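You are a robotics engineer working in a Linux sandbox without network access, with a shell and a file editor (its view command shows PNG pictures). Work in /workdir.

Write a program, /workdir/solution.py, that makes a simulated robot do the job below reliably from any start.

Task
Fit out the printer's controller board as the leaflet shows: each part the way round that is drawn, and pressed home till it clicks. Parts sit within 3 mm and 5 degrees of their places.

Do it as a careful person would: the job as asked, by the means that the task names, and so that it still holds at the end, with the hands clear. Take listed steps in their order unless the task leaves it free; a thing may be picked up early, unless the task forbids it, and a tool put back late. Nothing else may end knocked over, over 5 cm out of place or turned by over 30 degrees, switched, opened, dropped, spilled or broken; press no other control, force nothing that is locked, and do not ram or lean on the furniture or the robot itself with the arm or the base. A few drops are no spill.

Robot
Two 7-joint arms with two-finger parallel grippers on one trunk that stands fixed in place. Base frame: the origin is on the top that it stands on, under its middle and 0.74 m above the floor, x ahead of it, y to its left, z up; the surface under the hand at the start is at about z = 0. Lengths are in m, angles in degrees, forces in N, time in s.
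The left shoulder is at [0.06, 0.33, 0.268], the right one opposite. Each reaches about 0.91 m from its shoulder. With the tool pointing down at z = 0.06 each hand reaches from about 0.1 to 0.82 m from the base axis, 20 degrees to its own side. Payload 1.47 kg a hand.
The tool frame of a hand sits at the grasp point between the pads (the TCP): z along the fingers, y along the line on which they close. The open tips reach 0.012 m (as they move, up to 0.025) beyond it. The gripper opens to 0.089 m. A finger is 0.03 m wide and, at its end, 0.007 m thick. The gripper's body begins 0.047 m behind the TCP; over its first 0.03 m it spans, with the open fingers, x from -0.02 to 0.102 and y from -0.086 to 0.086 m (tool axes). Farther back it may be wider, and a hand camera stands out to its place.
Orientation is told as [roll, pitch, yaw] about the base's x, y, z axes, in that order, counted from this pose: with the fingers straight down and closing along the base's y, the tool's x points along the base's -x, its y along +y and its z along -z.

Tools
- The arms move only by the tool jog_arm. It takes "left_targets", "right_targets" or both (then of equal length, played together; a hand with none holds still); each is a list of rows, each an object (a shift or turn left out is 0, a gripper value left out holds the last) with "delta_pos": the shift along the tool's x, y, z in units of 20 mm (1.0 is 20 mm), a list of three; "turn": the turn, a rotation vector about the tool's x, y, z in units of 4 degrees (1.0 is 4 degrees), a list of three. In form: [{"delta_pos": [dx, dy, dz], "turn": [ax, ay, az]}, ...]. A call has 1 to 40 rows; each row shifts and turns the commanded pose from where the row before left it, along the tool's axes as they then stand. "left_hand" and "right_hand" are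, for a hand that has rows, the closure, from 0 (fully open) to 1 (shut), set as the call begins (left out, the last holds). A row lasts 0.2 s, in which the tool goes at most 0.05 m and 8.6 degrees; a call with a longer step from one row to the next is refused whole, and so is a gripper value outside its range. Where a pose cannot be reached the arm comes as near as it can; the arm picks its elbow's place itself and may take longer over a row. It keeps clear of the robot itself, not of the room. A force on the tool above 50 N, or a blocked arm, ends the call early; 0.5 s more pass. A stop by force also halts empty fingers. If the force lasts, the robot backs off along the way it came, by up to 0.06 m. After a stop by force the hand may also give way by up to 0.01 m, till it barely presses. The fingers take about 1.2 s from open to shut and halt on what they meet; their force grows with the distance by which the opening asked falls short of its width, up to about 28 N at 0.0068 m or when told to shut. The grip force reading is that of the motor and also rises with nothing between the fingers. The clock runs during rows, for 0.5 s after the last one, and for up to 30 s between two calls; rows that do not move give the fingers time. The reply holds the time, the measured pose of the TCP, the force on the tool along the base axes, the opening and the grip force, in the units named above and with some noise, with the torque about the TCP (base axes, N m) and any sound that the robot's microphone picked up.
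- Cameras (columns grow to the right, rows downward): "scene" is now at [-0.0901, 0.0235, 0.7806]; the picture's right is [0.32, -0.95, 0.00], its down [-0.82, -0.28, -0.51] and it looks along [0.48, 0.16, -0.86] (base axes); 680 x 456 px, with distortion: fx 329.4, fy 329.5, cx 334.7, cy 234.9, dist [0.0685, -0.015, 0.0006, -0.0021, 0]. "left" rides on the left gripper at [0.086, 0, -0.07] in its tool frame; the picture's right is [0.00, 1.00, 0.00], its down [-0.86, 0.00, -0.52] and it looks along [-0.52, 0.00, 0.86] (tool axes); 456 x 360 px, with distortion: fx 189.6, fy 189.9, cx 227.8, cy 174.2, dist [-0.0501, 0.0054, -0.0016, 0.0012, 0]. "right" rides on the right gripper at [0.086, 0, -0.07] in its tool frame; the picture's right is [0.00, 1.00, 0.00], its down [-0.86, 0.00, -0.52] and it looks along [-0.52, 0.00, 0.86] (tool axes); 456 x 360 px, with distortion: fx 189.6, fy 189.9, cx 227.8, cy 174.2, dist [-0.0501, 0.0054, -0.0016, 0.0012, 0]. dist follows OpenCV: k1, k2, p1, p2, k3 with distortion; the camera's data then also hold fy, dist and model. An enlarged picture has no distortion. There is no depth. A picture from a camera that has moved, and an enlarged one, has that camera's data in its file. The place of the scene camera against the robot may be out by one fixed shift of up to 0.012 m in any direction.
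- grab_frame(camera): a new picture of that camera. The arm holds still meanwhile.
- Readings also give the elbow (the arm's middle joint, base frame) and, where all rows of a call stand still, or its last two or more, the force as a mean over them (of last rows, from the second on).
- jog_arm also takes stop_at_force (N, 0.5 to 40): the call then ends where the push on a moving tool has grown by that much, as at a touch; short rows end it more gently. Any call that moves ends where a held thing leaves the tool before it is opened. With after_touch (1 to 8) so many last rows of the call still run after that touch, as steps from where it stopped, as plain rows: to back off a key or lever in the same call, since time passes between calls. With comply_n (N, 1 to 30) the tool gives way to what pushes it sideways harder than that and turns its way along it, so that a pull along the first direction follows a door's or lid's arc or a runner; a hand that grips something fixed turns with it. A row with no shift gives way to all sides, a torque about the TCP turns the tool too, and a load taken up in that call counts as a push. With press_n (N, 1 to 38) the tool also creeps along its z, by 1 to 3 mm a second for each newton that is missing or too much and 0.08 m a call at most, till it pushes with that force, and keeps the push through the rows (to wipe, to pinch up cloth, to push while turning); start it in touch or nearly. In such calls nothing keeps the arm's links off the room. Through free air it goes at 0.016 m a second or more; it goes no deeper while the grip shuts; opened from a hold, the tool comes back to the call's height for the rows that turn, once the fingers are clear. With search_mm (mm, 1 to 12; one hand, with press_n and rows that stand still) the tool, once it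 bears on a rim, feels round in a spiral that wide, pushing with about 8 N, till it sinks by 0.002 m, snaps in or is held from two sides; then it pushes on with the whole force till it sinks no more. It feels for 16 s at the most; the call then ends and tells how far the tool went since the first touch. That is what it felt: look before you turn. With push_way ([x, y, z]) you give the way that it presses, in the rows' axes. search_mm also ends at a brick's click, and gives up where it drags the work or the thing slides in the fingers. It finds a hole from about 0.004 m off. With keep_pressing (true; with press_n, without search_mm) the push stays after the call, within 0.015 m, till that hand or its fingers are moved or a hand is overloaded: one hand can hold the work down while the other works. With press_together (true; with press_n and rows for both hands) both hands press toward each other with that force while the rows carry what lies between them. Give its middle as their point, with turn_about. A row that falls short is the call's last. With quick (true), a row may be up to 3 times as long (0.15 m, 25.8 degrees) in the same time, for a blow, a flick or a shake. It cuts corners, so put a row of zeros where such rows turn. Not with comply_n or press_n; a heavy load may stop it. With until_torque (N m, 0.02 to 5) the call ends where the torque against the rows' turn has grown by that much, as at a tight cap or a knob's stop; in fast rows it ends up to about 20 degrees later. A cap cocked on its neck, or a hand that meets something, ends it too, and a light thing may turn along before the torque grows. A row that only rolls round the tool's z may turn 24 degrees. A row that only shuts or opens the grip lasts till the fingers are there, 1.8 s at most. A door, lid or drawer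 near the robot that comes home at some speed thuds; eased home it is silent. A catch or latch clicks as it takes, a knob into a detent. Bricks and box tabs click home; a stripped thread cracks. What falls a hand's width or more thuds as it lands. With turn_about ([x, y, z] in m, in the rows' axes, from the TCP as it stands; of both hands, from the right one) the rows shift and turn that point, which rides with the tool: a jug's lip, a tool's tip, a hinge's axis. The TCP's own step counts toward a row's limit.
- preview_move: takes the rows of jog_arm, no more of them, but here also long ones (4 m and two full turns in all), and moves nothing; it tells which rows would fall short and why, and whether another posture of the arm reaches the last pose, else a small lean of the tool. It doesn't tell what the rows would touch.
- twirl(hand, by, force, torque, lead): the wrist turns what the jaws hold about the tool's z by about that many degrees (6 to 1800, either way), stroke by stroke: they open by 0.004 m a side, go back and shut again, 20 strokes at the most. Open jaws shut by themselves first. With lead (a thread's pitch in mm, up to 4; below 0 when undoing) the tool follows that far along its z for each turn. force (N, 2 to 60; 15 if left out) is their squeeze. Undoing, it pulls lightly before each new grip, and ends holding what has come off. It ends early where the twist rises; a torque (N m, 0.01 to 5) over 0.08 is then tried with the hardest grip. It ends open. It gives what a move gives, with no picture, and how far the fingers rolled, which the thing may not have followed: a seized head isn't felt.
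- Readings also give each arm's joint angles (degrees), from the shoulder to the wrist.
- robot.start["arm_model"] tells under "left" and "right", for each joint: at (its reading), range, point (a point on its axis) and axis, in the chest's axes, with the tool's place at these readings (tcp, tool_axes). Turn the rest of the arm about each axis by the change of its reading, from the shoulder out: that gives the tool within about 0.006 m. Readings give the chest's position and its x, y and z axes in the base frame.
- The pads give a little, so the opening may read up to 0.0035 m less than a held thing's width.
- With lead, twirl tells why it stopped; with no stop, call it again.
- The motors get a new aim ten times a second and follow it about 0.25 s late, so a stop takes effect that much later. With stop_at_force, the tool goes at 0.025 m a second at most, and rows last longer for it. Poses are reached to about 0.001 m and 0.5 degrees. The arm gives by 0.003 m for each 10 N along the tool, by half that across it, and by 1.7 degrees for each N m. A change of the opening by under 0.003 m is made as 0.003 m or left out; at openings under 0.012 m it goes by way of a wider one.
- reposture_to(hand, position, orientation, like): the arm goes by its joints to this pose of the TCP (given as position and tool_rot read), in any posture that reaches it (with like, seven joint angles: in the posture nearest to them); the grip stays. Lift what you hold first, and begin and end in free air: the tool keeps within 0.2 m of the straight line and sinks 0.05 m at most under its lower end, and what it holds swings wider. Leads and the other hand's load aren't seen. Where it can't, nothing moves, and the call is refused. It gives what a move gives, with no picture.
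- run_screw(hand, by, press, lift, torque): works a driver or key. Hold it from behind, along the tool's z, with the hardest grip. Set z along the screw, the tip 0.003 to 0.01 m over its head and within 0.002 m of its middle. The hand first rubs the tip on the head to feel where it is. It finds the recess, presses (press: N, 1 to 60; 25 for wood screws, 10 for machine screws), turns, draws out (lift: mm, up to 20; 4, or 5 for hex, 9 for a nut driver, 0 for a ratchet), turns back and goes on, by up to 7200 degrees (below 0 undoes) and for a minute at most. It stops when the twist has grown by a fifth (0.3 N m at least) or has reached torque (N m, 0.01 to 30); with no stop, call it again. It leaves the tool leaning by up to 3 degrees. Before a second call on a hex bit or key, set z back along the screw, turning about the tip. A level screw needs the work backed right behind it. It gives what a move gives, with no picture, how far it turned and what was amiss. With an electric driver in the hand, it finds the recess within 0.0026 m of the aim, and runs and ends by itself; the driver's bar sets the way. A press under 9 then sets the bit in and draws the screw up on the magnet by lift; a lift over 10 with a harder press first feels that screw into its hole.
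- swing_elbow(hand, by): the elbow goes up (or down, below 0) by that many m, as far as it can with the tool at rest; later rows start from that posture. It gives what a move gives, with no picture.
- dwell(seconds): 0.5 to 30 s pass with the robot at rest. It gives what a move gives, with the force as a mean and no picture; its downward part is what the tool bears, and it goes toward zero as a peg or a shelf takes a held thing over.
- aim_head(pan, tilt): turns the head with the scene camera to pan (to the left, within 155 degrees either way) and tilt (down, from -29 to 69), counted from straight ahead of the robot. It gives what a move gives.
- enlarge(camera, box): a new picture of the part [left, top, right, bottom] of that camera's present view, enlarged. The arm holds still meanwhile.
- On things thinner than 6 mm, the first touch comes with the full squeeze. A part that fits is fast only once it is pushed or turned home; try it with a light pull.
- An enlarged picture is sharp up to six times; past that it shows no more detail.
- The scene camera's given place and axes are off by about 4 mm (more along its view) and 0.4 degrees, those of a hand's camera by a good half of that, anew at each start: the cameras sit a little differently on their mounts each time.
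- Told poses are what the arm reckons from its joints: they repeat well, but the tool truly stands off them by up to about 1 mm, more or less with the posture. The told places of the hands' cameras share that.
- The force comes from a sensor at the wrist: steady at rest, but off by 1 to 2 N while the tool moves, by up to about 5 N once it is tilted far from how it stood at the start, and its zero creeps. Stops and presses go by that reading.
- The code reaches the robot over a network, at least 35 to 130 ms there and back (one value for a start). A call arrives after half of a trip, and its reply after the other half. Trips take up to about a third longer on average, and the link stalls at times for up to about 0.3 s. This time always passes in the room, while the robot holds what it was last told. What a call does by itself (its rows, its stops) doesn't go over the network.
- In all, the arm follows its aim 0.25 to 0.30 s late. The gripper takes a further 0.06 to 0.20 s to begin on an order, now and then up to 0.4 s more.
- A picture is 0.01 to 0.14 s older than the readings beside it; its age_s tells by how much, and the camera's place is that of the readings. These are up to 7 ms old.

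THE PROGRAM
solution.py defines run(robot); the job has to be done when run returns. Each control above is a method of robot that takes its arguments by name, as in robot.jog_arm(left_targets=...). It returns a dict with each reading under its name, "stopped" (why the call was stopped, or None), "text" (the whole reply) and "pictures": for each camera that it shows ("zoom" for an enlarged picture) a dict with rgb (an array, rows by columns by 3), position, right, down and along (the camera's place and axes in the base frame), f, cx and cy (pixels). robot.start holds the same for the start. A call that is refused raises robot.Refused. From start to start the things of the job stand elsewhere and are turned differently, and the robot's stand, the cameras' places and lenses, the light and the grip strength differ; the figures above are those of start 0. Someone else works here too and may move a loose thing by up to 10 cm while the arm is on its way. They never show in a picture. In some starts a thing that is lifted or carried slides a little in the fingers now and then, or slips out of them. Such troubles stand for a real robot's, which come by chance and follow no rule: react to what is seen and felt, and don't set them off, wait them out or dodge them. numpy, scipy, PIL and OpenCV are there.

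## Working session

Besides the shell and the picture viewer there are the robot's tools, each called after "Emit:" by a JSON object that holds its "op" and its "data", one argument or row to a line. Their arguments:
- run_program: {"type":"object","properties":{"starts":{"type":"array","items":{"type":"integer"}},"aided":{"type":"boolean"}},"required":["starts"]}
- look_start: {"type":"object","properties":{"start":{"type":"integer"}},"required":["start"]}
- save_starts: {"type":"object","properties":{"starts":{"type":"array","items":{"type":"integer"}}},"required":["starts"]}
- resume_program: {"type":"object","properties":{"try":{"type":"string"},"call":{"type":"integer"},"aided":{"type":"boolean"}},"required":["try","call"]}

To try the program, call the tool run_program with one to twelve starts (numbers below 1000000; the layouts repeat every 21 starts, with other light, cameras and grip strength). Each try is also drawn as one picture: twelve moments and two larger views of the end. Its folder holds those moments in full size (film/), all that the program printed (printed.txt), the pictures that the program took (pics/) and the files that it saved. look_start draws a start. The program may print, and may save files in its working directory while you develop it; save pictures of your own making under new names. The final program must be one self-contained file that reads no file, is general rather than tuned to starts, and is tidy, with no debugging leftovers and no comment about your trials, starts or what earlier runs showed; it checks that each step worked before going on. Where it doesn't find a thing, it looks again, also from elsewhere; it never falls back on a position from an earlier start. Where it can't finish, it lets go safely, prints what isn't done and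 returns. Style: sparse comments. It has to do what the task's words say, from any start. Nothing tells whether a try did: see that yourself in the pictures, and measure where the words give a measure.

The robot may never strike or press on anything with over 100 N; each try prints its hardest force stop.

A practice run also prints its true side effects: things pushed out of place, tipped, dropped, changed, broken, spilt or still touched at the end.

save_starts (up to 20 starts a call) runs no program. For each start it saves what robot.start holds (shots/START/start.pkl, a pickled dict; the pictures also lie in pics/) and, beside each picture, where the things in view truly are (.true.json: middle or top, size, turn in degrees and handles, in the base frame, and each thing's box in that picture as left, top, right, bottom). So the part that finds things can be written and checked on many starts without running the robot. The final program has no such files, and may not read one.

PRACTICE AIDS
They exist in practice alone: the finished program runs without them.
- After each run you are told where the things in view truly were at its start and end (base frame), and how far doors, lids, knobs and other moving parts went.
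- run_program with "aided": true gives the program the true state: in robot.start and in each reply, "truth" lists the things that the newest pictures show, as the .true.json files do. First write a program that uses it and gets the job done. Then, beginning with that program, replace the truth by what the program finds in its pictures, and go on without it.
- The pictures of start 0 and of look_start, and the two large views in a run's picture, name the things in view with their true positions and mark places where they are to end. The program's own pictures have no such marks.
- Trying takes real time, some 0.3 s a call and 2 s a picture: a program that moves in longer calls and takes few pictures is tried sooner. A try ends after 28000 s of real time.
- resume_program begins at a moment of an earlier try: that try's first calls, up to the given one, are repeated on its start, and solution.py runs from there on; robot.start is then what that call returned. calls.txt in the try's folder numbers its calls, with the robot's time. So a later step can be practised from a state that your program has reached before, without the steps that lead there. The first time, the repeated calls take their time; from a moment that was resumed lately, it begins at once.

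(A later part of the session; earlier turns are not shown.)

```bash
cd /workdir && cat src/g_rig.py src/h_find.py
```

```text
# ---------------------------------------------------------------- the robot

class Trouble(Exception):
    """A step did not go as planned."""


class Refusal(Trouble):
    """The robot refused a call."""


def camera_pose(data):
    return pose(Rotation.from_matrix(np.transpose([data['right'], data['down'], data['along']])).as_matrix(), data['position'])


class Arm:
    """One arm with its hand and camera. It is the base of the thing that it holds.

    The tool follows its commanded pose (aim) in steps of about a millimetre, so moves are reckoned from the aim.
    """

    def __init__(self, rig, hand):
        self.rig, self.hand, self.holds_at = rig, hand, 0.0
        self.aim, self.barred = self.T, []
        self.mount = inv(self.T) @ camera_pose(rig.read['pictures'][hand])

    def reading(self, name):
        return np.array(self.rig.read[f'{self.hand}_{name}'], float)

    @property
    def T(self):
        return pose(Rotation.from_euler('xyz', self.reading('tool_rot'), degrees=True).as_matrix() @ DOWN, self.reading('position'))

    @property
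    def q(self):
        return self.reading('joint angles')

    @property
    def width(self):
        return float(self.reading('width'))

    @property
    def force(self):
        return self.reading('contact_force')

    @property
    def other(self):
        return next(arm for arm in self.rig.arms if arm is not self)

    @property
    def load(self):
        return next((thing for thing in self.rig.things if thing.base is self), None)

    @property
    def hold(self):
        return Grip(self.load.own, self.holds_at, 0.0)

    def balls(self):
        """Balls that cover the hand and its load, in the tool's frame."""
        load = [place(self.load.own, load_balls(self.load.shape))] if self.load else []
        return np.vstack([hand_balls(self.width), *load])

    def space(self, *ignored, other=PARK):
        """The room of this arm, without the given things, and with the other arm in the given posture."""
        mate = self.other.hand
        hand = place(forward(mate, other), hand_balls(self.other.width)[::2])
        things = [thing for thing in self.rig.things if thing not in ignored and thing.base not in self.rig.arms]
        return Space(self.hand, things, np.vstack([column_balls(mate), arm_balls(mate, other), hand]), self.rig.area, self.barred)

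    def command(self, tool, aim, **args):
        """Makes a move that is to end at this aim; returns why it stopped early, if it did."""
        stopped = self.rig.call(tool, **args)['stopped']
        self.aim = self.T if stopped else aim
        for arm in self.rig.arms:
            if arm.load and arm.width < 0.4 * arm.holds_at:
                raise self.rig.lose(arm.load, 'slipped out of the fingers')
        return stopped

    def jog(self, path=(), still=1, width=None, **options):
        poses = [self.aim, *path]
        steps = [inv(a) @ b for a, b in zip(poses, path)]
        rows = [{'delta_pos': (T[:3, 3] / 0.02).tolist(),
                 'turn': (Rotation.from_matrix(T[:3, :3]).as_rotvec(degrees=True) / 4).tolist()} for T in steps]
        if width is not None:
            options[f'{self.hand}_hand'] = float(np.clip(1 - width / OPEN, 0, 1))
        return self.command('jog_arm', poses[-1], **{f'{self.hand}_targets': rows + [{}] * still}, **options)

    def move(self, T, step=0.025, **options):
        n = int(np.clip(np.ceil(max(gap(self.aim, T) / step, angle(self.aim, T) / 6)), 1, 37))
        return self.jog(between(self.aim, T, np.arange(1, n + 1) / n), **options)

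    def go(self, T, tolerance=1.3, **options):
        """A straight move through free air, corrected if the tool is not within tolerance (mm) of the pose."""
        for _ in range(3):
            stopped = self.move(T, **options)
            if stopped:
                raise Trouble(stopped)
            if gap(self.T, T) < tolerance * MM and angle(self.T, T) < 0.3 + 0.5 * tolerance:
                return
            note('resync', diff(T, self.T), v=2)  #D
            self.aim = self.T
        if gap(self.T, T) > (tolerance + 2) * MM:
            raise Trouble('a pose is out of reach')

    def feel(self, T, step, force):
        """A slow straight move that ends at a touch; returns whether it touched."""
        way = unit((T - self.aim)[:3, 3])
        stopped = self.move(T, step, stop_at_force=force)
        if stopped and 'line' in stopped:
            self.aim = shifted(T, way * ((self.T - T)[:3, 3] @ way))
        return bool(stopped)

    def back_off(self, by, **options):
        self.go(backed(self.T, by), tolerance=6, still=0, **options)

    def grip(self, width):
        self.jog(width=width)

    def bear(self, force, zero):
        """Leans on what the tool touches so that it pushes back straight up with that force, allowing for the arm's give."""
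        J, more = jacobian(self.hand, frames(self.hand, self.q)), force * Z - (self.force - zero)
        give = J @ J[:3].T @ more / 900 + np.r_[more * (0.13, 0.13, 0.26) * MM, 0, 0, 0]
        T = pose(Rotation.from_rotvec(-give[3:]).as_matrix() @ self.aim[:3, :3], self.aim[:3, 3] - give[:3])
        return self.move(T, step=0.003, still=2)

    def relax(self):
        self.move(self.T, step=0.005)

    def reposture(self, q):
        """A straight move of the joints, in legs over which the tool stays near a straight line."""
        start = self.q
        for legs in range(1, 9):
            stops = np.linspace(start, q, legs + 1)
            paths = forward(self.hand, np.linspace(stops[:-1], stops[1:], 9))[..., :3, 3]
            if norm(paths - np.linspace(paths[0], paths[-1], 9)).max() < 0.12 and \
                    (np.minimum(paths[0], paths[-1]) - paths)[..., 2].max() < 0.03:
                break
        for stop in stops[1:]:
            T = forward(self.hand, stop)
            turn = Rotation.from_matrix(T[:3, :3] @ DOWN).as_euler('xyz', degrees=True)
            try:
                stopped = self.command('reposture_to', T, hand=self.hand, position=T[:3, 3].tolist(),
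                                       orientation=turn.tolist(), like=stop.tolist())
            except Refusal:
                note('refused', self.hand[0], self.q, stop)  #D
                stopped = self.trace(stop)
            note('rep', self.hand[0], stop, 'off', np.abs(self.q - stop).max(), T[:3, 3] * 1000, v=2)  #D
            if stopped:
                raise Trouble(stopped)
            if np.abs(self.q - stop).max() > 30 or gap(self.T, T) > 0.02:
                raise Trouble('the arm took another posture')

    def trace(self, q):
        """Jogs the tool along the path that a straight move of the joints gives it, while the joints keep to that move."""
        qs = np.linspace(self.q, q, int(np.abs(q - self.q).sum() / 4) + 2)[1:]
        for some in np.array_split(qs, len(qs) // 16 + 1):
            stopped = self.jog(forward(self.hand, some), still=0)
            if stopped or np.abs(self.q - some[-1]).max() > 30:
                return stopped
        return None

    def travel(self, q):
        """Goes to a posture by a clear way; the other arm parks first if it is empty and in the way."""
        mate, way = self.other, self.route(q)
        if not mate.load and not mate.parked():
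            there = np.vstack([arm_balls(self.hand, q), place(forward(self.hand, q), self.balls())])
            if not way or apart(there, np.vstack([arm_balls(mate.hand, mate.q), place(mate.T, mate.balls())])) < 0.13:
                mate.park()
                way = self.route(q)
        self.barred.append(q)
        if not way:
            raise Trouble('no clear way')
        for via in way:
            self.reposture(via)
        self.barred.pop()

    def route(self, q):
        balls, space = self.balls(), self.space(other=self.other.q)
        tips = [[x, 0, 0.012, self.width / 2 + 0.016] for x in (-0.006, 0.006)]
        balls = np.vstack([balls[balls[:, 3] > 0.01], tips])
        return self.load and space.route(self.q, q, balls, self.rig.rng, True) or space.route(self.q, q, balls, self.rig.rng)

    def parked(self):
        return np.abs(self.q - PARK)[:6].max() < 15

    def park(self):
        if not self.parked():
            way = self.route(np.r_[PARK[:6], np.clip(self.q[6], -120, 120)])
            if not way:
                raise Trouble('no clear way to park')
            for via in way:
                self.reposture(via)

    def look(self, point, reach):
        """An enlarged picture of all within reach of a point."""
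        lens = self.rig.lenses[self.hand]
        size = np.array(lens['rgb'].shape[1::-1])
        c = apply(inv(self.T @ self.mount), point)
        uv = c[:2] / max(c[2], 0.02)
        half = size * np.clip(reach / max(c[2], 0.02) * lens['f'] / size[1], 1 / 12, 0.49)
        centre = np.clip(uv * (1 + lens['dist'][0] * min(uv @ uv, 2)) * lens['f'] + (lens['cx'], lens['cy']), half, size - half)
        return self.rig.zoom(self.hand, np.r_[centre - half, centre + half])

    def calibrate(self):
        """Finds where the camera sits on the hand, from the edges of the fingers."""
        views = []
        for width in (0.06, 0.02):
            self.jog(still=5, width=width)
            pic = self.look(apply(self.T, 0.01 * Z), width / 2 + 0.024).of(self)
            views.append((pic, fingers(round(self.width, 4))))
        pic, shape = views[1]
        shifts = grid(*[np.arange(-4, 4.1, 0.8) * MM] * 2, [0]) @ pic.T[:3, :3].T
        T = slide(pic.window(apply(self.T, shape.middle), 0.05, 0.5 * MM), shape, self.T, shifts)[1]
        for slack in (2.0, 0.8):
            T, found = fit(views, T, doubt((3, 3, 3), (0.25, 0.25, 0.25)), slack * MM, self.T)
        self.mount = inv(T) @ self.T @ self.mount
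        # The fingers' rounded edges make them look nearer than they are.
        self.mount[:3, 3] += 1.5 * MM * unit(self.mount[:3, 3] - 0.02 * Z)
        note('mount', self.hand, diff(self.T, T), found)  #D
        show('mount', [(p, s, T) for p, s in views])  #D


class Rig:
    """The robot, and what is known of the things around it."""

    def __init__(self, robot):
        self.robot, self.read, self.things = robot, dict(robot.start), []
        self.lenses, self.rng = dict(robot.start['pictures']), np.random.default_rng(0)
        self.arms = [Arm(self, hand) for hand in HANDS]
        self.extent = [*SHOULDER.values(), *(arm.T[:3, 3] for arm in self.arms)]
        self.bare, self.unseen = np.zeros((2, 0, 3))
        self.skews, self.clicks, self.unrest = [], 0, 0.0

    def call(self, tool, **args):
        try:
            reply = getattr(self.robot, tool)(**args)
        except self.robot.Refused as refusal:
            raise Refusal(f'{tool} was refused: {refusal}')
        self.read.update(reply)
        trace(self, tool, args, reply)  #D
        self.clicks += any(sound in str(reply.get('heard')) for sound in ('snap', 'click'))
        return reply

    def lose(self, thing, how):
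        """Forgets where a thing is, so that it is sought around there first; returns the trouble to raise."""
        self.unseen = thing.middle * (1, 1, 0) + disc_of_shifts(0.12, 0.04)
        self.things = [other for other in self.things if thing not in (other, other.base)]
        return Trouble(f'the {thing.kind.name} {how}')

    def all(self, kind):
        return [thing for thing in self.things if thing.kind is kind]

    @property
    def board(self):
        return self.all(BOARD)[0]

    def on_board(self):
        return [thing for thing in self.things if thing.base and thing.base in self.all(BOARD)]

    @property
    def skew(self):
        """By how much the head's camera misplaces things on the table."""
        return np.mean(self.skews, 0) if self.skews else np.zeros(3)

    @property
    def area(self):
        """Points that span the work area."""
        return self.extent + [thing.middle for thing in self.things if thing.kind is not LEAFLET]

    def zoom(self, camera, box):
        data = self.call('enlarge', camera=camera, box=[int(v) for v in box])['pictures']['zoom']
        T = shifted(camera_pose(data), self.skew)
        blockers = {thing: (thing.shape, thing.T) for thing in self.things if thing.kind is not CARD}
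        balls = [np.array(MAST[:4]) * MM * (1, 1, 1, 0.7)]
        for arm in self.arms:
            blockers[arm] = fingers(round(arm.width, 4)), arm.T
            hand, links = hand_balls(arm.width), arm_balls(arm.hand, arm.q)
            if arm.hand == camera:
                T, hand, links = arm.T @ arm.mount, hand[len(BODY):], links[:12]
            balls += [column_balls(arm.hand), place(arm.T, hand[hand[:, 3] > 0.01]), links]
        return Picture(np.ascontiguousarray(data['rgb']), data['f'], (data['cx'], data['cy']), T, blockers, np.vstack(balls))

    def overview(self, camera):
        """The view of a camera, enlarged three times; of a hand's camera, only what lies beyond the gripper."""
        size = np.array(self.lenses[camera]['rgb'].shape[1::-1])
        tiles = grid(range(3), range(3 if camera == 'scene' else 2)) * size * 0.325
        return stitch([self.zoom(camera, np.r_[corner, corner + size * 0.35]) for corner in tiles])


# ---------------------------------------------------------------- finding things

def missing(rig, kind):
    return kind.count - len(rig.all(kind))


def taken(rig, point, margin):
    """Whether a place on the table lies on or beside a known thing or the robot's feet."""
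    if min(norm((point - foot)[:2]) for foot in (*SHOULDER.values(), np.zeros(3))) < 0.058 + margin:
        return True
    for thing in rig.things:
        for T, lo, hi in boxes_of(thing):
            local = apply(inv(T), point)
            if norm(local - np.clip(local, lo, hi)) < margin:
                return True
    return False


def spot(rig, pic, at, radius, vague=False):
    """Takes note of the missing things that the picture shows within radius of a place."""
    for kind in (LEAFLET, BOARD, BRIDGE, HOLDER):
        if missing(rig, kind) and (vague or kind is not LEAFLET):
            mark, T, _ = sweep(pic, kind, at, radius)
            note('sweep', kind.name, mark, T[:3, 3] * 1000 if T is not None else '')  #D
            if mark > 0.6:
                thing = Thing(kind, T, vague=vague)
                rig.things.append(thing)
                pic.blockers[thing] = kind.shape, T
                if kind is HOLDER and missing(rig, CARD):
                    rig.things.append(Thing(CARD, T @ CARD_SLOT, thing, vague=True))
    finds = []
    for kind in STEPS:
        if missing(rig, kind) and not kind.large:
            places = [p for p in hints(pic, kind, at, radius)[:150] if not taken(rig, p + 0.008 * Z, 0.002)]
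            finds += [(*locate(pic, kind, p, 0.012, kind.usual if vague else kind.rests), kind)
                      for p in places[:50 if kind is PILLAR else missing(rig, kind) + 7]]
    for mark, T, _, kind in sorted(finds, key=lambda find: -find[0]):
        thing = Thing(kind, T, vague=vague)
        if mark > 0.3: note('find', kind.name, mark, thing.middle * 1000, missing(rig, kind), taken(rig, thing.middle, 0.003), v=2)  #D
        if mark > 0.5 and missing(rig, kind) and not taken(rig, thing.middle, 0.003):
            thing.mark = mark  #D
            rig.things.append(thing)


def bare_places(rig, pic):
    """Places amid the parts where the picture shows nothing but the table."""
    spots = grid(np.arange(0.1, 0.62, 0.015), np.arange(-0.4, 0.4, 0.015), [0])
    patch = disc_of_shifts(0.025, 0.005)
    spots = spots[pic.shows(spots) & pic.framed(spots, 60)]
    u, v = np.moveaxis(pic.project(spots[:, None] + patch), -1, 0).astype(int)
    tones = np.log(pic.rgb[v.clip(0, pic.size[1] - 1), u.clip(0, pic.size[0] - 1)] + 5.0)
    tone, even = np.median(tones, 1), np.ptp(tones, axis=1).max(1) < 0.3
    amid = np.min([norm(spots - thing.middle) for thing in rig.things if thing.kind is not LEAFLET], 0)
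    table = np.median(tone[even & (amid < 0.1)], 0)
    return spots[even & (amid < 0.2) & (np.ptp(tone - table, axis=1) < 0.12) & (np.abs(tone - table).max(1) < 0.45)]


def work_places(rig):
    """Places on the table where a part might lie."""
    spots = grid(np.arange(0, 0.95, 0.04), np.arange(-0.9, 0.9, 0.04), [0])
    near = np.min([norm(spots - p * (1, 1, 0)) for p in rig.area], 0) < 0.18
    return np.array([p for p in spots[near] if not taken(rig, p + 0.005 * Z, 0.015)])


def survey(rig, pan=10, tilt=56):
    """Looks the table over with the head's camera."""
    for arm in rig.arms:
        arm.park()
    rig.call('aim_head', pan=pan, tilt=tilt)
    pic = rig.overview('scene')
    keep('overview', pic)  #D
    spot(rig, pic, np.array([0.4, 0.05, 0]), 0.65, vague=True)
    if rig.all(BOARD):
        rig.extent = rig.area
        rig.bare, places = bare_places(rig, pic), work_places(rig)
        rig.unseen = places[~np.all([pic.shows(places + 0.015 * way, 10) for way in (X, Y, -X, -Y)], 0)]
    return pic


def vantage(rig, point, distance, yaws=np.arange(0, 360, 30)):
    """Brings a hand to where its camera faces the point from that distance; returns the arm, or None if neither can."""
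    options = []
    for arm in rig.arms:
        space, outward = arm.space(), unit(np.cross(point - SHOULDER[arm.hand], Z))
        for lean, yaw in itertools.product((0, 25), yaws):
            R = Rotation.from_rotvec(lean * outward, degrees=True).as_matrix() @ rot(2, yaw) @ DOWN
            T = pose(R, point - R @ apply(arm.mount, distance * Z))
            steep = -(T @ arm.mount)[2, 2]
            qs = space.stance([T], arm.q, OPEN) if steep > 0.6 and space.hand_room(T, OPEN) > 0.03 else None
            if qs is not None:
                options.append((effort(arm, qs[0]) - 3 * steep + rig.unrest * rig.rng.random(), arm, qs[0]))
    if not options:
        return None
    _, arm, q = min(options, key=lambda option: option[0])
    arm.travel(q)
    arm.grip(OPEN)
    return arm


def search(rig, kind):
    """Looks for a missing thing with the hands' cameras: first where the view was blocked or it was lost, then all over."""
    count = missing(rig, kind)
    for _ in range(14):
        if not len(rig.unseen):
            survey(rig, *rig.rng.uniform((-10, 48), (30, 64)))
            rig.unseen = work_places(rig)
        if missing(rig, kind) < count:
            return
        at = rig.unseen[(norm(rig.unseen[:, None] - rig.unseen) < 0.15).sum(1).argmax()]
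        rig.unseen = rig.unseen[norm(rig.unseen - at) > 0.07]
        note('search', kind.name, at * 1000, len(rig.unseen))  #D
        arm = vantage(rig, at, 0.33)
        if arm:
            pic = rig.overview(arm.hand)
            keep('search', pic)  #D
            spot(rig, pic, at, 0.3)
            rig.unseen = rig.unseen[~pic.shows(rig.unseen, 20) | (norm(rig.unseen - at) > 0.25)]
    if missing(rig, kind) == count:
        raise Trouble(f'no {kind.name} is to be seen')
```

```bash
cd /workdir && cat src/i_plan.py src/j_look.py
```

```text
# ---------------------------------------------------------------- planning

PAD, PLATE = 0.0145, 0.016
Grip = collections.namedtuple('Grip', 'held width cost')
Reach = collections.namedtuple('Reach', 'arm grip opening q')


def backed(T, by):
    return T @ pose(p=-by * Z)


def effort(arm, q):
    return strain(arm.hand, q) + norm(q - arm.q) / 250


def clasp(shape, R, tip, cost):
    """The grip with the tool's axes R and the middle of its tips near a point, both in the thing's frame; None if poor."""
    pts = (np.vstack([shape.edges[:, :3], shape.faces[:, :3]]) - tip) @ R
    pts = pts[(np.abs(pts[:, 0]) < PAD) & (np.abs(pts[:, 1]) < 0.04) & (pts[:, 2] < -0.6 * MM)]
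    if len(pts) < 8:
        return None
    lo, hi = pts[:, 1].min(), pts[:, 1].max()
    sides = [pts[np.abs(pts[:, 1] - end) < 0.8 * MM][:, ::2] for end in (lo, hi)]
    patch = (np.min([side.max(0) for side in sides], 0) - np.max([side.min(0) for side in sides], 0)) / MM
    if hi - lo > 0.06 or patch.min() < 0.8 or patch.max() < 3:
        return None
    tool = pose(R, tip + R @ (0, (lo + hi) / 2, -tip_reach(hi - lo)))
    return Grip(inv(tool), hi - lo, cost + 2 - np.prod(np.minimum(patch, 12)) ** 0.5 / 6)


def best_first(grips):
    return sorted(filter(None, grips), key=lambda grip: grip.cost)


@functools.lru_cache
def top_grips(kind):
    """Grips from above, with which a part can be fitted."""
    grips = []
    for top, yaw, aside in itertools.product(kind.tops, range(0, 360, 30 if kind is PILLAR else 90), (0, 0.007, -0.007)):
        R = rot(2, yaw) @ DOWN
        if not (kind is CARD and yaw % 180 or kind is BRIDGE and aside):
            grips.append(clasp(kind.shape, R, top * Z + aside * R[:, 0], abs(aside) * 120))
    return best_first(grips)


def table_grips(thing, low=False):
    """Grips for a thing as it lies; the low ones leave its top free for the other hand."""
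    T, kind, grips = thing.T, thing.kind, []
    level = T[:3, np.argmin(np.abs(T[2, :3]))]
    height = apply(T, corners(kind.shape.lo, kind.shape.hi))[:, 2]
    floor = max(height.min(), 0) + np.clip(0.25 * np.ptp(height) - 0.001, 0.0003, 0.0025)
    yaws = np.degrees(np.arctan2(level[1], level[0])) + np.arange(0, 360, 30 if kind is PILLAR and upright(T) else 90)
    for yaw, tilt in itertools.product(yaws, (0,) if low else (0, 15, -15, 30, -30, 45, -45)):
        R = rot(2, yaw) @ DOWN @ rot(1, tilt)
        own = T[:3, :3].T @ R
        if kind is CARD and upright(T) and abs(own[1, 1]) < 0.5 or low and (abs(own[2, 1]) > 0.2 or own[2, 2] < -0.2):
            continue
        for aside in (0,) if low else np.arange(-18, 19, 6) * MM:
            tip = thing.middle + aside * rot(2, yaw)[:, 0]
            if low:
                tip += T[:3, 2] * (kind.waist - PLATE * abs(own[2, 0]) - kind.shape.middle[2])
            if not low or own[2, 2] < 0.5:
                tip[2] = max(floor + PLATE * abs(R[2, 0]), height.max() - 0.02)
            grips.append(clasp(kind.shape, own, apply(inv(T), tip), abs(tilt) / 15 + abs(aside) * 40))
    return best_first(grips)


def upright(T):
    return T[2, 2] > 0.9


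def approach(space, T, width, rise, table=True):
    """Poses along the tool's axis up from T, if the hand is clear at all of them."""
    path = np.array([backed(T, by) for by in np.linspace(0, rise, 5)])
    room = space.hand_room(path, width, table)
    return path[::2] if room[0] > 0 and room[1:].min() > 0.001 and room[-1] > 0.008 else None


def reach(arm, thing, grip, T=None):
    """How the arm comes at a thing on the table (or at T, where it will lie) for this grip; None if it can't."""
    space, tool = arm.space(thing), (thing.T if T is None else T) @ inv(grip.held)
    if norm(tool[:3, 3] - SHOULDER[arm.hand]) > 0.98:
        return None
    for play in (0.012, 0.007, 0.004):
        path = approach(space, tool, grip.width + play + 0.002, 0.105, table=False)
        if path is not None:
            qs = space.stance(path, arm.q, grip.width)
            return None if qs is None else Reach(arm, grip._replace(cost=grip.cost + 1 - 80 * play), grip.width + play, qs[-1])
    return None


def seatings(arm, kind, seat, grip):
    """Yields the ways (pose of the part, posture over it) in which the arm can bring a part home in this grip."""
    space = arm.space()
    for T in arm.rig.board.T @ seat @ kind.alike:
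        tool = T @ inv(grip.held)
        path = approach(space, tool, grip.width + 0.003, kind.travel + 0.07) if tool[2, 2] < -0.96 else None
        qs = None if path is None else space.stance(path, arm.q, grip.width)
        if qs is not None:
            yield T, qs[-1]


def open_spots(rig, spots, cost, *ignored):
    """The best few of these places on the table, by their cost and the room around them, with that room."""
    things = [thing for thing in rig.things if thing not in ignored and thing.base not in rig.arms]
    room = Space('left', things, np.vstack([column_balls(hand) for hand in HANDS]), rig.area).room
    room = np.min([room(np.c_[spots + z * Z, np.zeros(len(spots))][:, None], False) for z in (0.01, 0.1)], 0)
    chosen = []
    for i in np.argsort(cost - np.minimum(room, 0.085) + rig.rng.normal(0, 0.002 + 0.01 * rig.unrest, len(cost))):
        if len(chosen) < 12 and all(norm(spots[i] - p) > 0.05 for p, _ in chosen):
            chosen.append((spots[i], room[i]))
    return chosen


def meeting(giver, thing, grip, takes):
    """Yields where the other arm can take the part over, in one of the given grips: (giver's posture, Reach)."""
    taker, shape = giver.other, thing.shape
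    giving = place(inv(grip.held), np.vstack([hand_balls(grip.width), hand_balls(grip.width + 0.008)]))
    takes = [take for take in takes if min(apart(place(backed(inv(take.held), by), hand_balls(take.width + 0.008)), giving)
                                           for by in (0, 0.02, 0.05)) > 0.3 * MM]
    if not takes:
        return
    spaces = giver.space(thing), taker.space(thing)
    body, inward = hand_balls(0.03)[:len(BODY)], -np.sign(SHOULDER[giver.hand][1])
    spots = grid(np.arange(0.3, 0.6, 0.03), np.arange(-0.15, 0.16, 0.03), [0])
    for spot, room in open_spots(giver.rig, spots, 0.3 * norm(spots - 0.42 * X), thing)[:5]:
        for ahead, roll in itertools.product((-0.2, -0.7, 0.3), (0, 20, -20)):
            aims = unit(np.array([[ahead, inward, -1], [ahead, -inward, -1]])) @ rot(0, roll)
            R = Rotation.align_vectors(aims, [grip.held[2, :3], -Z])[0].as_matrix()
            T = pose(R, spot + (0.13 if room > 0.04 else 0.18) * Z - R @ shape.middle)
            path = approach(spaces[0], T @ inv(grip.held), grip.width + 0.008, 0.09)
            qs = None if path is None or spaces[0].hand_room(path[0], 0.04) < 0.025 else spaces[0].stance(path, giver.q, grip.width)
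            if qs is None:
                continue
            space = taker.space(thing)
            space.balls = np.vstack([space.balls, arm_balls(giver.hand, qs[0]) + (0, 0, 0, 0.01), place(path[0], body)])
            for take in takes[:4]:
                way = approach(space, T @ inv(take.held), take.width + 0.008, 0.07)
                ts = None if way is None or spaces[1].hand_room(way[0], 0.04) < 0.025 else space.stance(way, taker.q, take.width)
                if ts is not None:
                    yield qs[0], Reach(taker, take, take.width + 0.008, ts[-1])


class Plan:
    """The choices for bringing a part of one kind to one seat."""

    def __init__(self, rig, kind, seat):
        self.rig, self.kind, self.seat = rig, kind, seat
        self.takes = functools.lru_cache(self.takes)

    def takes(self, arm):
        """The grips in which this arm can fit the part; their cost includes its strain in doing so."""
        grips = []
        for grip in top_grips(self.kind):
            strains = [strain(arm.hand, q) for _, q in itertools.islice(seatings(arm, self.kind, self.seat, grip), 2)]
            grips.append(strains and grip._replace(cost=grip.cost + 0.6 * min(strains)))
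        return best_first(grips)

    def last_pick(self, thing, T):
        """The best pick of the thing at T from which it gets to the seat without being put down again."""
        if upright(T):
            options = [(arm, grip) for arm in self.rig.arms for grip in self.takes(arm)]
        else:
            options = [(arm, grip._replace(cost=grip.cost + self.takes(arm.other)[0].cost))
                       for grip in table_grips(Thing(self.kind, T), low=True) for arm in self.rig.arms if self.takes(arm.other)]
        for way in self.ranked(thing, options, T):
            if upright(T) or any(meeting(way.arm, thing, way.grip, self.takes(way.arm.other))):
                return way
        return None

    def ranked(self, thing, options, T, most=8):
        options = sorted(options, key=lambda option: option[1].cost)
        ways = itertools.islice(filter(None, (reach(arm, thing, grip, T) for arm, grip in options)), most)
        return sorted(ways, key=lambda way: way.grip.cost + 0.6 * effort(way.arm, way.q) + self.rig.unrest * self.rig.rng.random())

    def lay_by(self, arm, thing, grip, T, onward=True):
        """Where to lay the thing, in the way it lies at T, so that it can go on to the seat: (pose, Reach); or None."""
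        spots = self.rig.bare
        far = np.array([norm((spots - SHOULDER[hand])[:, :2]) for hand in HANDS])
        cost = 0.15 * norm(spots - 0.36 * X) + 0.5 * np.maximum(far.max(0) - 0.58, 0.28 - far.min(0)).clip(0)
        for spot in [spot for spot, room in open_spots(self.rig, spots, cost, thing) if room > 0.02 + thing.shape.radius]:
            for there in spun(shifted(T, (spot - apply(T, thing.shape.middle)) * (1, 1, 0)), thing.shape,
                              self.rig.rng.permutation(np.arange(0, 360, 45))):
                way = reach(arm, thing, grip, there)
                if way and (not onward or self.last_pick(thing, there)):
                    return there, way
        return None

    def pick(self, things):
        """Which of the things to take up, and how: for good if that can be done, else to lay it somewhere handier."""
        for thing in things:
            way = self.last_pick(thing, thing.T)
            if way:
                return thing, way
        for thing in things:
            options = [(arm, grip) for grip in table_grips(thing) for arm in self.rig.arms]
            for way in self.ranked(thing, options, thing.T)[:3]:
                if self.lay_by(way.arm, thing, way.grip, thing.T):
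                    return thing, way
        raise Trouble(f'there is no way to take up a {self.kind.name}')


# ---------------------------------------------------------------- close looks

def settled(thing):
    """The pose of a thing that lies on the table, put flat and at the table's height."""
    rest = thing.kind.rest_like(thing.T)
    M = thing.T[:3, :3] @ rest[:3, :3].T
    T = flat(*thing.middle[:2], np.degrees(np.arctan2(M[1, 0] - M[0, 1], M[0, 0] + M[1, 1]))) @ rest
    return T if gap(T, thing.T) < 0.008 and angle(T, thing.T) < 8 and not thing.base else thing.T


def follow_up(rig, pic, thing, radius):
    """Finds a thing again near where it was; returns whether it is there."""
    kind, before, view = thing.kind, thing.middle, pic.of(thing)
    enough, spread = 1.15 if kind is BOARD else 0.55, doubt((3, 3, 1), (0.3, 0.3, 5))
    finds = [refine(view, thing.shape, shake_in(pic, thing, 5), spread)]
    if thing.vague or finds[0][0] < 1.25 * enough * max(finds[0][2], 0.5):
        rest = kind.rest_like(thing.T)
        rests = [rest] + [other for other in kind.usual if angle(other @ kind.alike, rest).min() > 1]
        finds.append(locate(view, kind, before * (1, 1, 0), radius, rests, 3 if kind.large else 4))
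        if kind is BOARD:
            finds += [refine(view, kind.shape, finds[1][1] @ pose(p=pitch * X), spread) for pitch in (-0.028, 0.028)]
    mark, T, seen = max(finds, key=lambda find: find[0])
    note('again', kind.name, [round(float(f[0]), 2) for f in finds], seen, diff(thing.T, T), v=2)  #D
    if mark < enough * max(seen, 0.5):
        keep('gone ' + kind.name, pic, T0=thing.T)  #D
        return False
    thing.T = min(T @ kind.alike, key=lambda T: angle(T, thing.T))
    if thing.vague and norm(thing.middle - before) < 0.03:
        skew = rig.skew
        rig.skews.append(skew + (thing.middle - before) * (1, 1, 0))
        for other in rig.things:
            if other.vague and not other.base and other is not thing:
                other.T = shifted(other.T, rig.skew - skew)
    thing.vague = False
    pic.blockers.update({other: (other.shape, other.T) for other in rig.things if other in pic.blockers})
    return True


def look_around(arm, thing):
    """Brings the places of a thing on the table and of its neighbours up to date; returns the picture."""
    rig, thing = arm.rig, thing.base or thing
    pic = arm.look(thing.middle, max(0.08, thing.shape.radius + 0.04))
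    if not follow_up(rig, pic, thing, 0.03):
        raise rig.lose(thing, 'is not where it was')
    for other in rig.things:
        near = norm(other.middle - thing.middle) < 0.05 + other.shape.radius + thing.shape.radius
        if near and other.vague and not other.base and other.kind is not LEAFLET and rate(pic.of(other), other.shape, other.T)[1] > 0.4:
            follow_up(rig, pic, other, 0.02)
    return pic


def shake_in(pic, thing, by):
    """Shifts a thing across the view, by up to so many mm, to where it best matches the picture."""
    view = pic.of(thing).window(thing.middle, thing.shape.radius + by * MM, 0.4 * thing.shape.step)
    return slide(view, thing.shape, thing.T, disc_of_shifts(by * MM, 0.7 * MM) @ pic.T[:3, :3].T)[1]


def sharpen(pics, thing, spread, slack=1.2):
    """Fits a thing's pose closely to the pictures; returns the share of its edges that were found in the last."""
    views = [(pic.of(thing).window(thing.middle, thing.shape.radius + 0.006, 0.14 * MM), thing.shape) for pic in pics]
    prior = settled(thing) if spread[2].any() else thing.T
    T = fit(views, thing.T, spread, slack * MM, prior)[0]
    T, found = fit(views, T, spread, 0.5 * MM, prior)
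    note('fit', thing.kind.name, found, diff(pose(p=thing.middle), pose(T[:3, :3] @ thing.T[:3, :3].T, apply(T, thing.shape.middle))), v=2)  #D
    show('fit ' + thing.kind.name, [(pics[-1].of(thing), thing.shape, T)], pics[-1].ground(pics[-1].size / 2.0, thing.middle[2]) if thing.kind.large else None, min(thing.shape.radius * 1.3, pics[-1].size[1] / 2 * pics[-1].pixel(thing.middle)))  #D
    thing.T = T
    return found


def check_load(arm, pic=None):
    """Measures how the load sits in the fingers; returns whether it has slid or turned in them."""
    thing, R, before = arm.load, arm.T[:3, :3], arm.load.T
    shape = thing.shape
    pic = pic or arm.look(thing.middle, shape.radius + 0.008)
    keep('held ' + thing.kind.name, pic, tool=arm.T, held=thing.own, q=arm.q)  #D
    view = pic.of(thing).window(thing.middle, shape.radius + 0.012, 0.3 * shape.step)
    pivot = arm.T @ pose(p=0.018 * Z)
    guesses = pivot @ pose(rot(1, np.arange(-40, 41, 8.0))) @ inv(pivot) @ before
    shifts = grid(np.arange(-3, 3.1) * MM, [0], np.arange(-4, 11) * MM) @ R.T
    slid = max((refine(view, shape, T, doubt((1, 0.4, 3), (1, 10, 1), R)) for T in shortlist(view, shape, guesses, shifts, 2)),
               key=lambda t: t[0])
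    stayed = refine(view, shape, before, doubt((0.6, 0.4, 0.6), (1, 1.5, 1), R))
    note('held', thing.kind.name, 'stayed', stayed[0], stayed[2], 'slid', slid[0], diff(arm.T @ pose(p=apply(thing.own, shape.middle)), pose(slid[1][:3, :3] @ thing.own[:3, :3].T, apply(slid[1], shape.middle))), v=2)  #D
    if slid[0] > stayed[0] + 0.15:
        thing.T = slid[1]
    sharpen([pic], thing, doubt((0.6, 0.4, 0.5), (1.5, 3, 1.5), R))
    return gap(thing.T, before) > 1.5 * MM or angle(thing.T, before) > 4


def read_card(rig, card):
    """Looks at one face of the card in its holder, to tell on which side the label is."""
    arm = vantage(rig, card.middle, 0.2, heading(card.T) + np.array([90, 65, 115, -90, -65, -115]))
    if not arm:
        raise Trouble('the card can not be looked at')
    look_around(arm, card)
    pic = arm.look(card.middle, 0.035)
    keep('card', pic, T0=card.T)  #D
    view = pic.window(card.middle, 0.03, 0.4 * MM)
    sides = [refine(view, card.shape, slide(view, card.shape, T, disc_of_shifts(0.005, MM))[1], doubt((2, 1, 0.5), (3, 1, 1), T[:3, :3]))
             for T in spun(card.base.T @ CARD_SLOT, card.shape, (0, 180))]
    mark, card.T, _ = max(sides, key=lambda side: side[0])
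    note('card', [round(s[0], 2) for s in sides], diff(card.base.T @ CARD_SLOT, card.T))  #D
    show('card', [(pic, card.shape, card.T)])  #D
    if mark < 0.3:
        raise rig.lose(card, 'is not in its holder')
    card.vague = False


def find_board(arm, near):
    """Brings the board's pose up to date from over the given point; returns the picture."""
    rig, board = arm.rig, arm.rig.board
    for reach, radius in ((0.11, 0.025), (0.4, 0.13)):
        pic = arm.look(near, reach)
        keep('board', pic, T0=board.T)  #D
        if follow_up(rig, pic, board, radius):
            sharpen([pic], board, doubt((3, 3, 0.7), (0.15, 0.15, 2)))
            return pic
    mark, T, _ = sweep(rig.overview('scene').of(board, *rig.on_board()), BOARD, board.middle * (1, 1, 0), 0.3)
    if mark > 0.5:
        board.T, board.vague = T, True
    raise Trouble('the board is not where it was')
```

```bash
cd /workdir && cat src/k_skills.py src/l_main.py; cat x5.py; cat lg.py
```

```text
# ---------------------------------------------------------------- handling

def depth(thing, grip):
    """How far a thing reaches in between the fingers."""
    inmost = apply(grip.held, corners(thing.shape.lo, thing.shape.hi))[:, 2].min()
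    return min(tip_reach(grip.width) - inmost, 0.03)


def lowest(T, width):
    tips = place(T, hand_balls(width))
    return (tips[:, 2] - tips[:, 3]).min()


def shut(arm, thing, grip):
    """Closes the fingers on a thing and makes sure that they have it."""
    arm.grip(0)
    note('shut', arm.hand, thing.kind.name, arm.width * 1000, 'for', grip.width * 1000, 'F', arm.reading('grip_force'), arm.force, diff(thing.T @ inv(grip.held), arm.T))  #D
    if not -min(0.004, grip.width / 2) < arm.width - grip.width < 0.002:
        raise Trouble(f'the fingers did not close on the {thing.kind.name}')
    thing.rebase(arm)
    thing.own[1, 3] += (apply(grip.held, thing.shape.middle) - apply(thing.own, thing.shape.middle))[1]
    arm.holds_at, thing.misses = arm.width, 0


def pick(way, thing, first):
    """Takes a thing from the table; the hand is over it, and first is a picture from there."""
    arm, grip = way.arm, way.grip
    over = backed(thing.T @ inv(grip.held), 0.105)
    if gap(arm.T, over) > 0.008:
        arm.go(over, tolerance=4, still=0)
    arm.go(backed(thing.T @ inv(grip.held), depth(thing, grip) + 0.008), width=way.opening)
    pic = arm.look(thing.middle, thing.shape.radius + 0.008)
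    keep('pick ' + thing.kind.name, pic, tool=arm.T, T0=thing.T, first=bare(first))  #D
    if sharpen([first, pic], thing, doubt((3, 3, 0.6), (0.7, 0.7, 5))) < 0.4:
        raise Trouble(f'the {thing.kind.name} is not where it was')
    target = thing.T @ inv(grip.held)
    spare = lowest(target, grip.width)
    if arm.feel(backed(target, 0.002 * (spare < 0.0015)), 0.004, 5):
        raise Trouble('the fingers met something')
    if spare < 0.0015 and arm.feel(shifted(target, -0.003 * Z), 0.0008, 3):
        table = lowest(arm.T, arm.width)
        note('touch', diff(target, arm.T), spare * 1000, table * 1000, arm.force, v=2)  #D
        if table > 0.0025:
            raise Trouble('the fingers met something')
        target, thing.T = shifted(target, table * Z), shifted(thing.T, table * Z)
    if spare < 0.0015 or gap(arm.T, target) > 1.3 * MM:
        arm.go(target)
    shut(arm, thing, grip)
    arm.go(shifted(arm.T, 0.1 * Z), tolerance=5, step=0.02)
    check_load(arm)


def fetch(rig, plan):
    """Has a close look at a loose part, and takes it up if the plan for it still holds."""
    kind = plan.kind
    if missing(rig, kind):
        search(rig, kind)
    loose = [thing for thing in rig.all(kind) if thing.base is not rig.board]
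    loose = [thing for thing in loose if gap(thing.T, rig.board.T @ plan.seat) < kind.travel + 0.005] or loose
    if kind is CARD and loose[0].base and loose[0].vague:
        read_card(rig, loose[0])
    thing, way = plan.pick(sorted(loose, key=lambda thing: (thing.misses, thing.vague, norm(thing.middle - rig.board.middle))))
    note('way', kind.name, thing.middle * 1000, way.arm.hand, 'open', way.opening * 1000, way.grip.width * 1000, 'tilt', np.degrees(np.arccos(-(thing.T @ inv(way.grip.held))[2, 2].clip(-1, 1))))  #D
    arm = way.arm
    arm.travel(way.q)
    first = look_around(arm, thing)
    over = backed(thing.T @ inv(way.grip.held), 0.105)
    way = reach(arm, thing, way.grip)
    if way and gap(arm.T, over) < 0.04 and angle(arm.T, over) < 20 and np.abs(way.q - arm.q).max() < 45:
        thing.misses += 1
        pick(way, thing, first)


def hand_over(giver, q, way):
    """Passes the part to the other hand, which takes it by its top."""
    thing, taker, grip = giver.load, way.arm, way.grip
    giver.travel(q)
    if check_load(giver):
        return
    taker.travel(way.q)
    thing.misses += 1
    first = taker.look(thing.middle, thing.shape.radius + 0.012)
    keep('meet ' + thing.kind.name, first, tool=taker.T, T0=thing.T)  #D
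    seen = Thing(thing.kind, shake_in(first, thing, 6))
    spread = doubt((1.5, 1.5, 1.5), (1.5, 1.5, 1.5))
    sharpen([first.of(thing)], seen, spread)
    taker.go(backed(seen.T @ inv(grip.held), depth(seen, grip) + 0.007), width=way.opening)
    pic = taker.look(seen.middle, seen.shape.radius + 0.008)
    keep('take ' + thing.kind.name, pic, tool=taker.T, T0=seen.T)  #D
    if sharpen([first.of(thing), pic.of(thing)], seen, spread) < 0.3:
        raise Trouble(f'the {thing.kind.name} is not where the other hand should have it')
    note('meet', diff(thing.T, seen.T), v=2)  #D
    target = seen.T @ inv(grip.held)
    if taker.feel(target, 0.003, 4):
        raise Trouble('the hands met')
    if gap(taker.T, target) > 1.3 * MM:
        taker.go(target)
    thing.T = seen.T
    shut(taker, thing, grip)
    giver.grip(giver.width + 0.008)
    giver.back_off(0.09)
    check_load(taker)


def put_down(arm, plan, onward=True):
    """Lays the load on a free place on the table."""
    thing, kind = arm.load, arm.load.kind
    rests = [rest @ alike for rest in (*kind.rests, np.eye(4)) for alike in kind.alike]
    rest = min(rests, key=lambda rest: (rest @ inv(thing.own))[2, 2])
    found = onward and plan.lay_by(arm, thing, arm.hold, rest) or plan.lay_by(arm, thing, arm.hold, rest, False)
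    if not found:
        raise Trouble(f'there is no place to lay the {kind.name} down')
    there, way = found
    note('lay', kind.name, there[:3, 3] * 1000)  #D
    arm.travel(way.q)
    check_load(arm)
    arm.go(shifted(there, 0.008 * Z) @ inv(thing.own))
    arm.feel(shifted(there, -0.004 * Z) @ inv(thing.own), 0.001, 3)
    thing.rebase(None)
    thing.misses = 0
    arm.grip(way.opening)
    arm.back_off(0.1)


# ---------------------------------------------------------------- fitting

def push(arm, forces, zero, sink):
    """Pushes straight down, harder step by step, till a click is heard or the tool has sunk so far; returns how far it sank."""
    clicks, start = arm.rig.clicks, arm.T[2, 3]
    for force in forces:
        stopped = arm.bear(force, zero)
        note('push', force, arm.force - zero, (arm.T[2, 3] - start) * 1000, arm.rig.clicks - clicks, v=2)  #D
        if stopped or arm.rig.clicks > clicks or start - arm.T[2, 3] > sink:
            break
    return start - arm.T[2, 3]


def lower(arm, by, zero):
    """Lowers the load by so much at most, giving way to the side, till it bears firmly or clicks."""
    clicks, floor = arm.rig.clicks, arm.T[2, 3] - by
    for _ in range(6):
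        touched = arm.feel(shifted(arm.aim, (floor - arm.aim[2, 3]) * Z), 0.0008, 7)
        note('lower', touched, (arm.T[2, 3] - floor) * 1000, arm.force - zero, v=2)  #D
        if not touched or arm.rig.clicks > clicks or push(arm, (9, 12), zero, 0.0015) < 0.0009 or arm.rig.clicks > clicks:
            return


def press_home(arm, thing):
    """Presses on a part that stands in its seat with the shut fingers; returns whether it clicked or is felt to be home."""
    kind, clicks = thing.kind, arm.rig.clicks
    top = 0.0075 if kind is BRIDGE else kind.shape.hi[2]
    turns = thing.T @ pose(rot(2, np.arange(0, 360, 90)) @ DOWN, (top + tip_reach(0)) * Z)
    home = turns[angle(turns, arm.T).argmin()]
    for _ in range(2):
        arm.go(backed(home, min(kind.travel, 0.007) + 0.003))
        arm.grip(0)
        zero = arm.force
        touched = arm.feel(backed(home, -0.002), 0.0008, 3)
        proud = arm.T[2, 3] - home[2, 3]
        note('proud', kind.name, proud * 1000, touched, diff(home, arm.T))  #D
        if not touched or proud > kind.travel - 0.0005:
            return False
        proud -= push(arm, (15, 23, 30, 36, 41, 45, 48, 51), zero, proud + 0.0015)
        note('pressed', kind.name, proud * 1000, arm.rig.clicks - clicks)  #D
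        arm.relax()
        if arm.rig.clicks > clicks:
            return True
    return abs(proud) < 0.0012


def insert(arm, T, q):
    """Sets the load into its seat, which is at T, and presses it home."""
    rig, thing = arm.rig, arm.load
    board, kind, clicks = rig.board, thing.kind, rig.clicks
    seat = inv(board.T) @ T
    rim = shifted(seat, kind.travel * Z)

    def over(height, aside=0.0):
        return board.T @ shifted(rim, aside + height * Z) @ inv(thing.own)

    def height():
        return (inv(board.T) @ thing.T - rim)[2, 3]

    def close_up():
        pic = arm.look(apply(board.T @ rim, 0.01 * Z), kind.shape.radius + 0.018)
        keep('seat ' + kind.name, pic, T0=board.T, tool=arm.T, held=thing.own, seat=seat)  #D
        return pic

    def fit_board(pics, spread):
        pics[-1].blockers[thing] = thing.shape, thing.T
        if sharpen(pics, board, spread) < 0.35:
            raise Trouble('the board is not where it was')

    arm.travel(q)
    slid = check_load(arm)
    wide = find_board(arm, T[:3, 3])
    if slid or gap(arm.T, over(0.07)) > 0.025 or angle(arm.T, over(0)) > 10:
        return
    thing.misses += 1
    arm.go(over(0.008, kind.beside), still=2)
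    zero, close = arm.force, close_up()
    if check_load(arm, close):
        return arm.back_off(0.062)
    fit_board([wide, close], doubt((1, 1, 0.7), (0.15, 0.15, 0.5)))

    # The foot first lands on the rim: that gives the depth, which one camera can't tell closely.
    arm.go(over(0.004, kind.beside))
    if not arm.feel(over(-0.003, kind.beside), 0.0006, 2.5) or height() > 0.003:
        raise Trouble(f'the {kind.name} does not land on the rim of its seat')
    note('rim', kind.name, arm.hand, height() * 1000)  #D
    thing.T = shifted(thing.T, -height() * Z)
    for nudge in (0, 0.9 * MM, -0.9 * MM):
        close = close_up()
        sharpen([close], thing, doubt((1, 0.5, 0.05), (1, 2, 1), arm.T[:3, :3]))
        fit_board([close], doubt((1, 1, 0), (0, 0, 0.15)))
        aside = nudge * unit((inv(board.T) @ arm.T)[:3, 0] * (1, 1, 0))
        arm.jog([shifted(arm.aim, 0.002 * Z), over(0.002, aside)])
        note('aim', diff(over(0.002, aside), arm.T), v=2)  #D
        lower(arm, kind.travel + 0.004, zero)
        note('lowered', kind.name, height() * 1000, 'of', kind.travel * 1000, diff(over(height()), arm.T), arm.force - zero, rig.clicks - clicks)  #D
        if height() < -0.0015:
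            break
        arm.relax()
    if rig.clicks == clicks and kind is not PILLAR and height() < -0.0015:
        push(arm, (17,), zero, 1)
    arm.relax()
    if rig.clicks == clicks:
        check_load(arm)
        note('in', kind.name, height() * 1000, diff(board.T @ seat, thing.T))  #D
        if not -0.003 < height() + kind.travel < (0.003 if kind is PILLAR else kind.travel - 0.001) or thing.T[2, 2] < 0.99:
            arm.go(shifted(arm.T, (0.005 - min(height(), 0)) * Z), tolerance=3, step=0.004)
            raise Trouble(f'the {kind.name} does not go in')
    inmost, standing = depth(thing, arm.hold), thing.T
    thing.base, thing.own = board, seat
    try:
        arm.grip(arm.width + 0.005)
        if rig.clicks == clicks and kind is not PILLAR:
            arm.back_off(inmost + 0.005)
            if not press_home(arm, thing):
                raise Trouble(f'the {kind.name} does not click home')
    except Trouble:
        thing.base, thing.own = None, standing
        raise
    finally:
        arm.back_off(0.08)
    show('fitted', [(arm.look(thing.middle, kind.shape.radius + 0.01).of(thing), thing.shape, thing.T)])  #D
    note('FITTED', kind.name, [(t['name'], t['centre'], t['yaw'], t['tilt']) for t in _D['truth'] if norm(np.array(t['centre']) - thing.middle) < 0.012], thing.middle * 1000, heading(thing.T))  #D


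# ---------------------------------------------------------------- the job

def get_ready(rig):
    """Lifts the hands, calibrates their cameras and finds the things."""
    rows = {f'{arm.hand}_targets': [{'delta_pos': [0, 0, (arm.T[2, 3] - 0.4) / 0.08]}] * 4 for arm in rig.arms}
    rig.call('jog_arm', **rows)
    for arm in rig.arms:
        arm.aim = arm.T
        arm.calibrate()
    for view in ((10, 56), (30, 50), (-15, 50)):
        if missing(rig, BOARD) or missing(rig, LEAFLET):
            survey(rig, *view)
    if missing(rig, BOARD):
        raise Trouble('the board is not to be seen')


def withdraw(rig):
    """Takes the hands out of close quarters after something went wrong."""
    for arm in sorted(rig.arms, key=lambda arm: bool(arm.load)):
        try:
            if not arm.load and arm.width > MM and arm.reading('grip_force') > 5:
                arm.grip(arm.width + 0.008)
            hand, mate = (place(one.T, one.balls()) for one in (arm, arm.other))
            room = min(apart(hand, mate), arm.space().room(hand) - 0.02)
            if room < 0.02 or room < 0.08 and arm.space().hand_room(backed(arm.T, 0.08), arm.width) > room + 0.02:
                arm.back_off(0.08)
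        except Trouble as trouble:
            note('while withdrawing', trouble)  #D
            continue


def advance(rig, plan):
    """Takes the next step toward having a part on the plan's seat."""
    arm = next((arm for arm in rig.arms if arm.load), None)
    if not arm:
        return fetch(rig, plan)
    if arm.load.misses < 3:
        ways = list(seatings(arm, plan.kind, plan.seat, arm.hold))
        if ways:
            return insert(arm, *min(ways, key=lambda way: effort(arm, way[1]) + rig.unrest * rig.rng.random()))
        ways = list(itertools.islice(meeting(arm, arm.load, arm.hold, plan.takes(arm.other)), 10))
        if ways:
            return hand_over(arm, *min(ways, key=lambda way: effort(arm, way[0]) + effort(arm.other, way[1].q) + 2 * way[1].grip.cost))
    return put_down(arm, plan)


def fitted(rig, kind):
    return sum(thing.kind is kind for thing in rig.on_board())


def fill(rig, kind, seat):
    """Gets one more part of this kind home, on that seat."""
    count, rig.unrest = fitted(rig, kind), 0.0
    for arm in rig.arms:
        arm.barred.clear()
    note('==', kind.name, count, 'real', int(time.time() - _D['t0']))  #D
    for _ in range(30):
        try:
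            advance(rig, Plan(rig, kind, seat))
        except Trouble as trouble:
            note('TROUBLE', trouble)  #D
            rig.unrest += 0.5
            withdraw(rig)
            if rig.unrest > 5:
                raise trouble
        if fitted(rig, kind) > count:
            return
    raise Trouble(f'no {kind.name} could be fitted')


def finish(rig):
    """Lays down whatever is still held, and takes the hands away."""
    for arm in sorted(rig.arms, key=lambda arm: not arm.load):
        for _ in range(3):
            try:
                if arm.load:
                    put_down(arm, Plan(rig, arm.load.kind, None), onward=False)
                arm.park()
                break
            except Trouble:
                withdraw(rig)


def run(robot):
    rig = Rig(robot)
    try:
        get_ready(rig)
        for kind in STEPS:
            for seat in kind.seats:
                fill(rig, kind, seat)
    except Trouble as trouble:
        print(f'Stopped: {trouble}.')
    finish(rig)
    left = [f'{kind.count - fitted(rig, kind)} {kind.name}' for kind in STEPS if fitted(rig, kind) < kind.count]
    print(f'Not fitted: {", ".join(left)}.' if left else 'All parts are fitted.')


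TODO = {(0.27, 0.36): [(DRIVER, 0), (FUSE, 0), (RADIO, 0)], (0.34, 0.27): [(RADIO, 0), (CARD, 0), (NARROW, 0)],
        (0.41, 0.21): [(PILLAR, 0), (PILLAR, 1), (BRIDGE, 0)], (0.41, 0.22): [(PILLAR, 0), (PILLAR, 1), (BRIDGE, 0)],
        (0.28, 0.25): [(WIDE, 0), (RELAY, 0), (PILLAR, 1)], (0.36, 0.24): [(CARD, 0), (DRIVER, 2), (DRIVER, 3)], (0.37, 0.24): [(CARD, 0), (DRIVER, 2), (DRIVER, 3)],
        (0.34, 0.2): [(NARROW, 1), (RELAY, 0), (FUSE, 1)], (0.35, 0.2): [(NARROW, 1), (RELAY, 0), (FUSE, 1)]}


def run(robot):
    import traceback
    rig = Rig(robot)
    lay = tuple(np.round([x for x in robot.start['truth'] if 'board' in x['name']][0]['centre'][:2], 2))
    try:
        get_ready(rig)
        note('missing', [(k.name, missing(rig, k)) for k in STEPS + [BOARD, HOLDER, LEAFLET] if missing(rig, k)], len(rig.unseen))
        for kind, i in TODO.get(lay, [(DRIVER, 0), (FUSE, 0)]):
            try: fill(rig, kind, kind.seats[i])
            except Trouble as e:
                note('GIVEUP', e); finish(rig)
    except Exception:
        note('CRASH', traceback.format_exc())
    note('END real', int(time.time() - _D['t0']))
import sys,re
run=sys.argv[1]; a=int(sys.argv[2]) if len(sys.argv)>2 else 0; b=int(sys.argv[3]) if len(sys.argv)>3 else 10**9; v=int(sys.argv[4]) if len(sys.argv)>4 else 0
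import glob
out=[];last=None
for l in open(glob.glob(f'runs/{run}*/log.txt')[0] if '/' not in run else run):
    m=re.match(r'\s*(\. )?(\d+)s c(\d+) (.*)',l)
    if not m: out.append(l.rstrip()); continue
    sub,t,c,txt=m.groups(); c=int(c)
    if not a<=c<=b: continue
    w=txt.split()[0]
    if w in('rep','find','sweep','mount') and v<3: continue
    if v<2 and w=='!' and ('changed by as much' in txt): continue
    if v<2 and w=='!' and 'heard' in txt: txt='HEARD '+txt.split("'heard': ")[1]
    if v<1 and sub and w in('fit','held','again','aim','meet','push','!','touch'): continue
    txt=txt.replace('np.float64','').replace('-0.0 ','0 ').replace(' 0.0 ',' 0 ')
    out.append(f'c{c} {txt[:150]}')
print('\n'.join(out))
```

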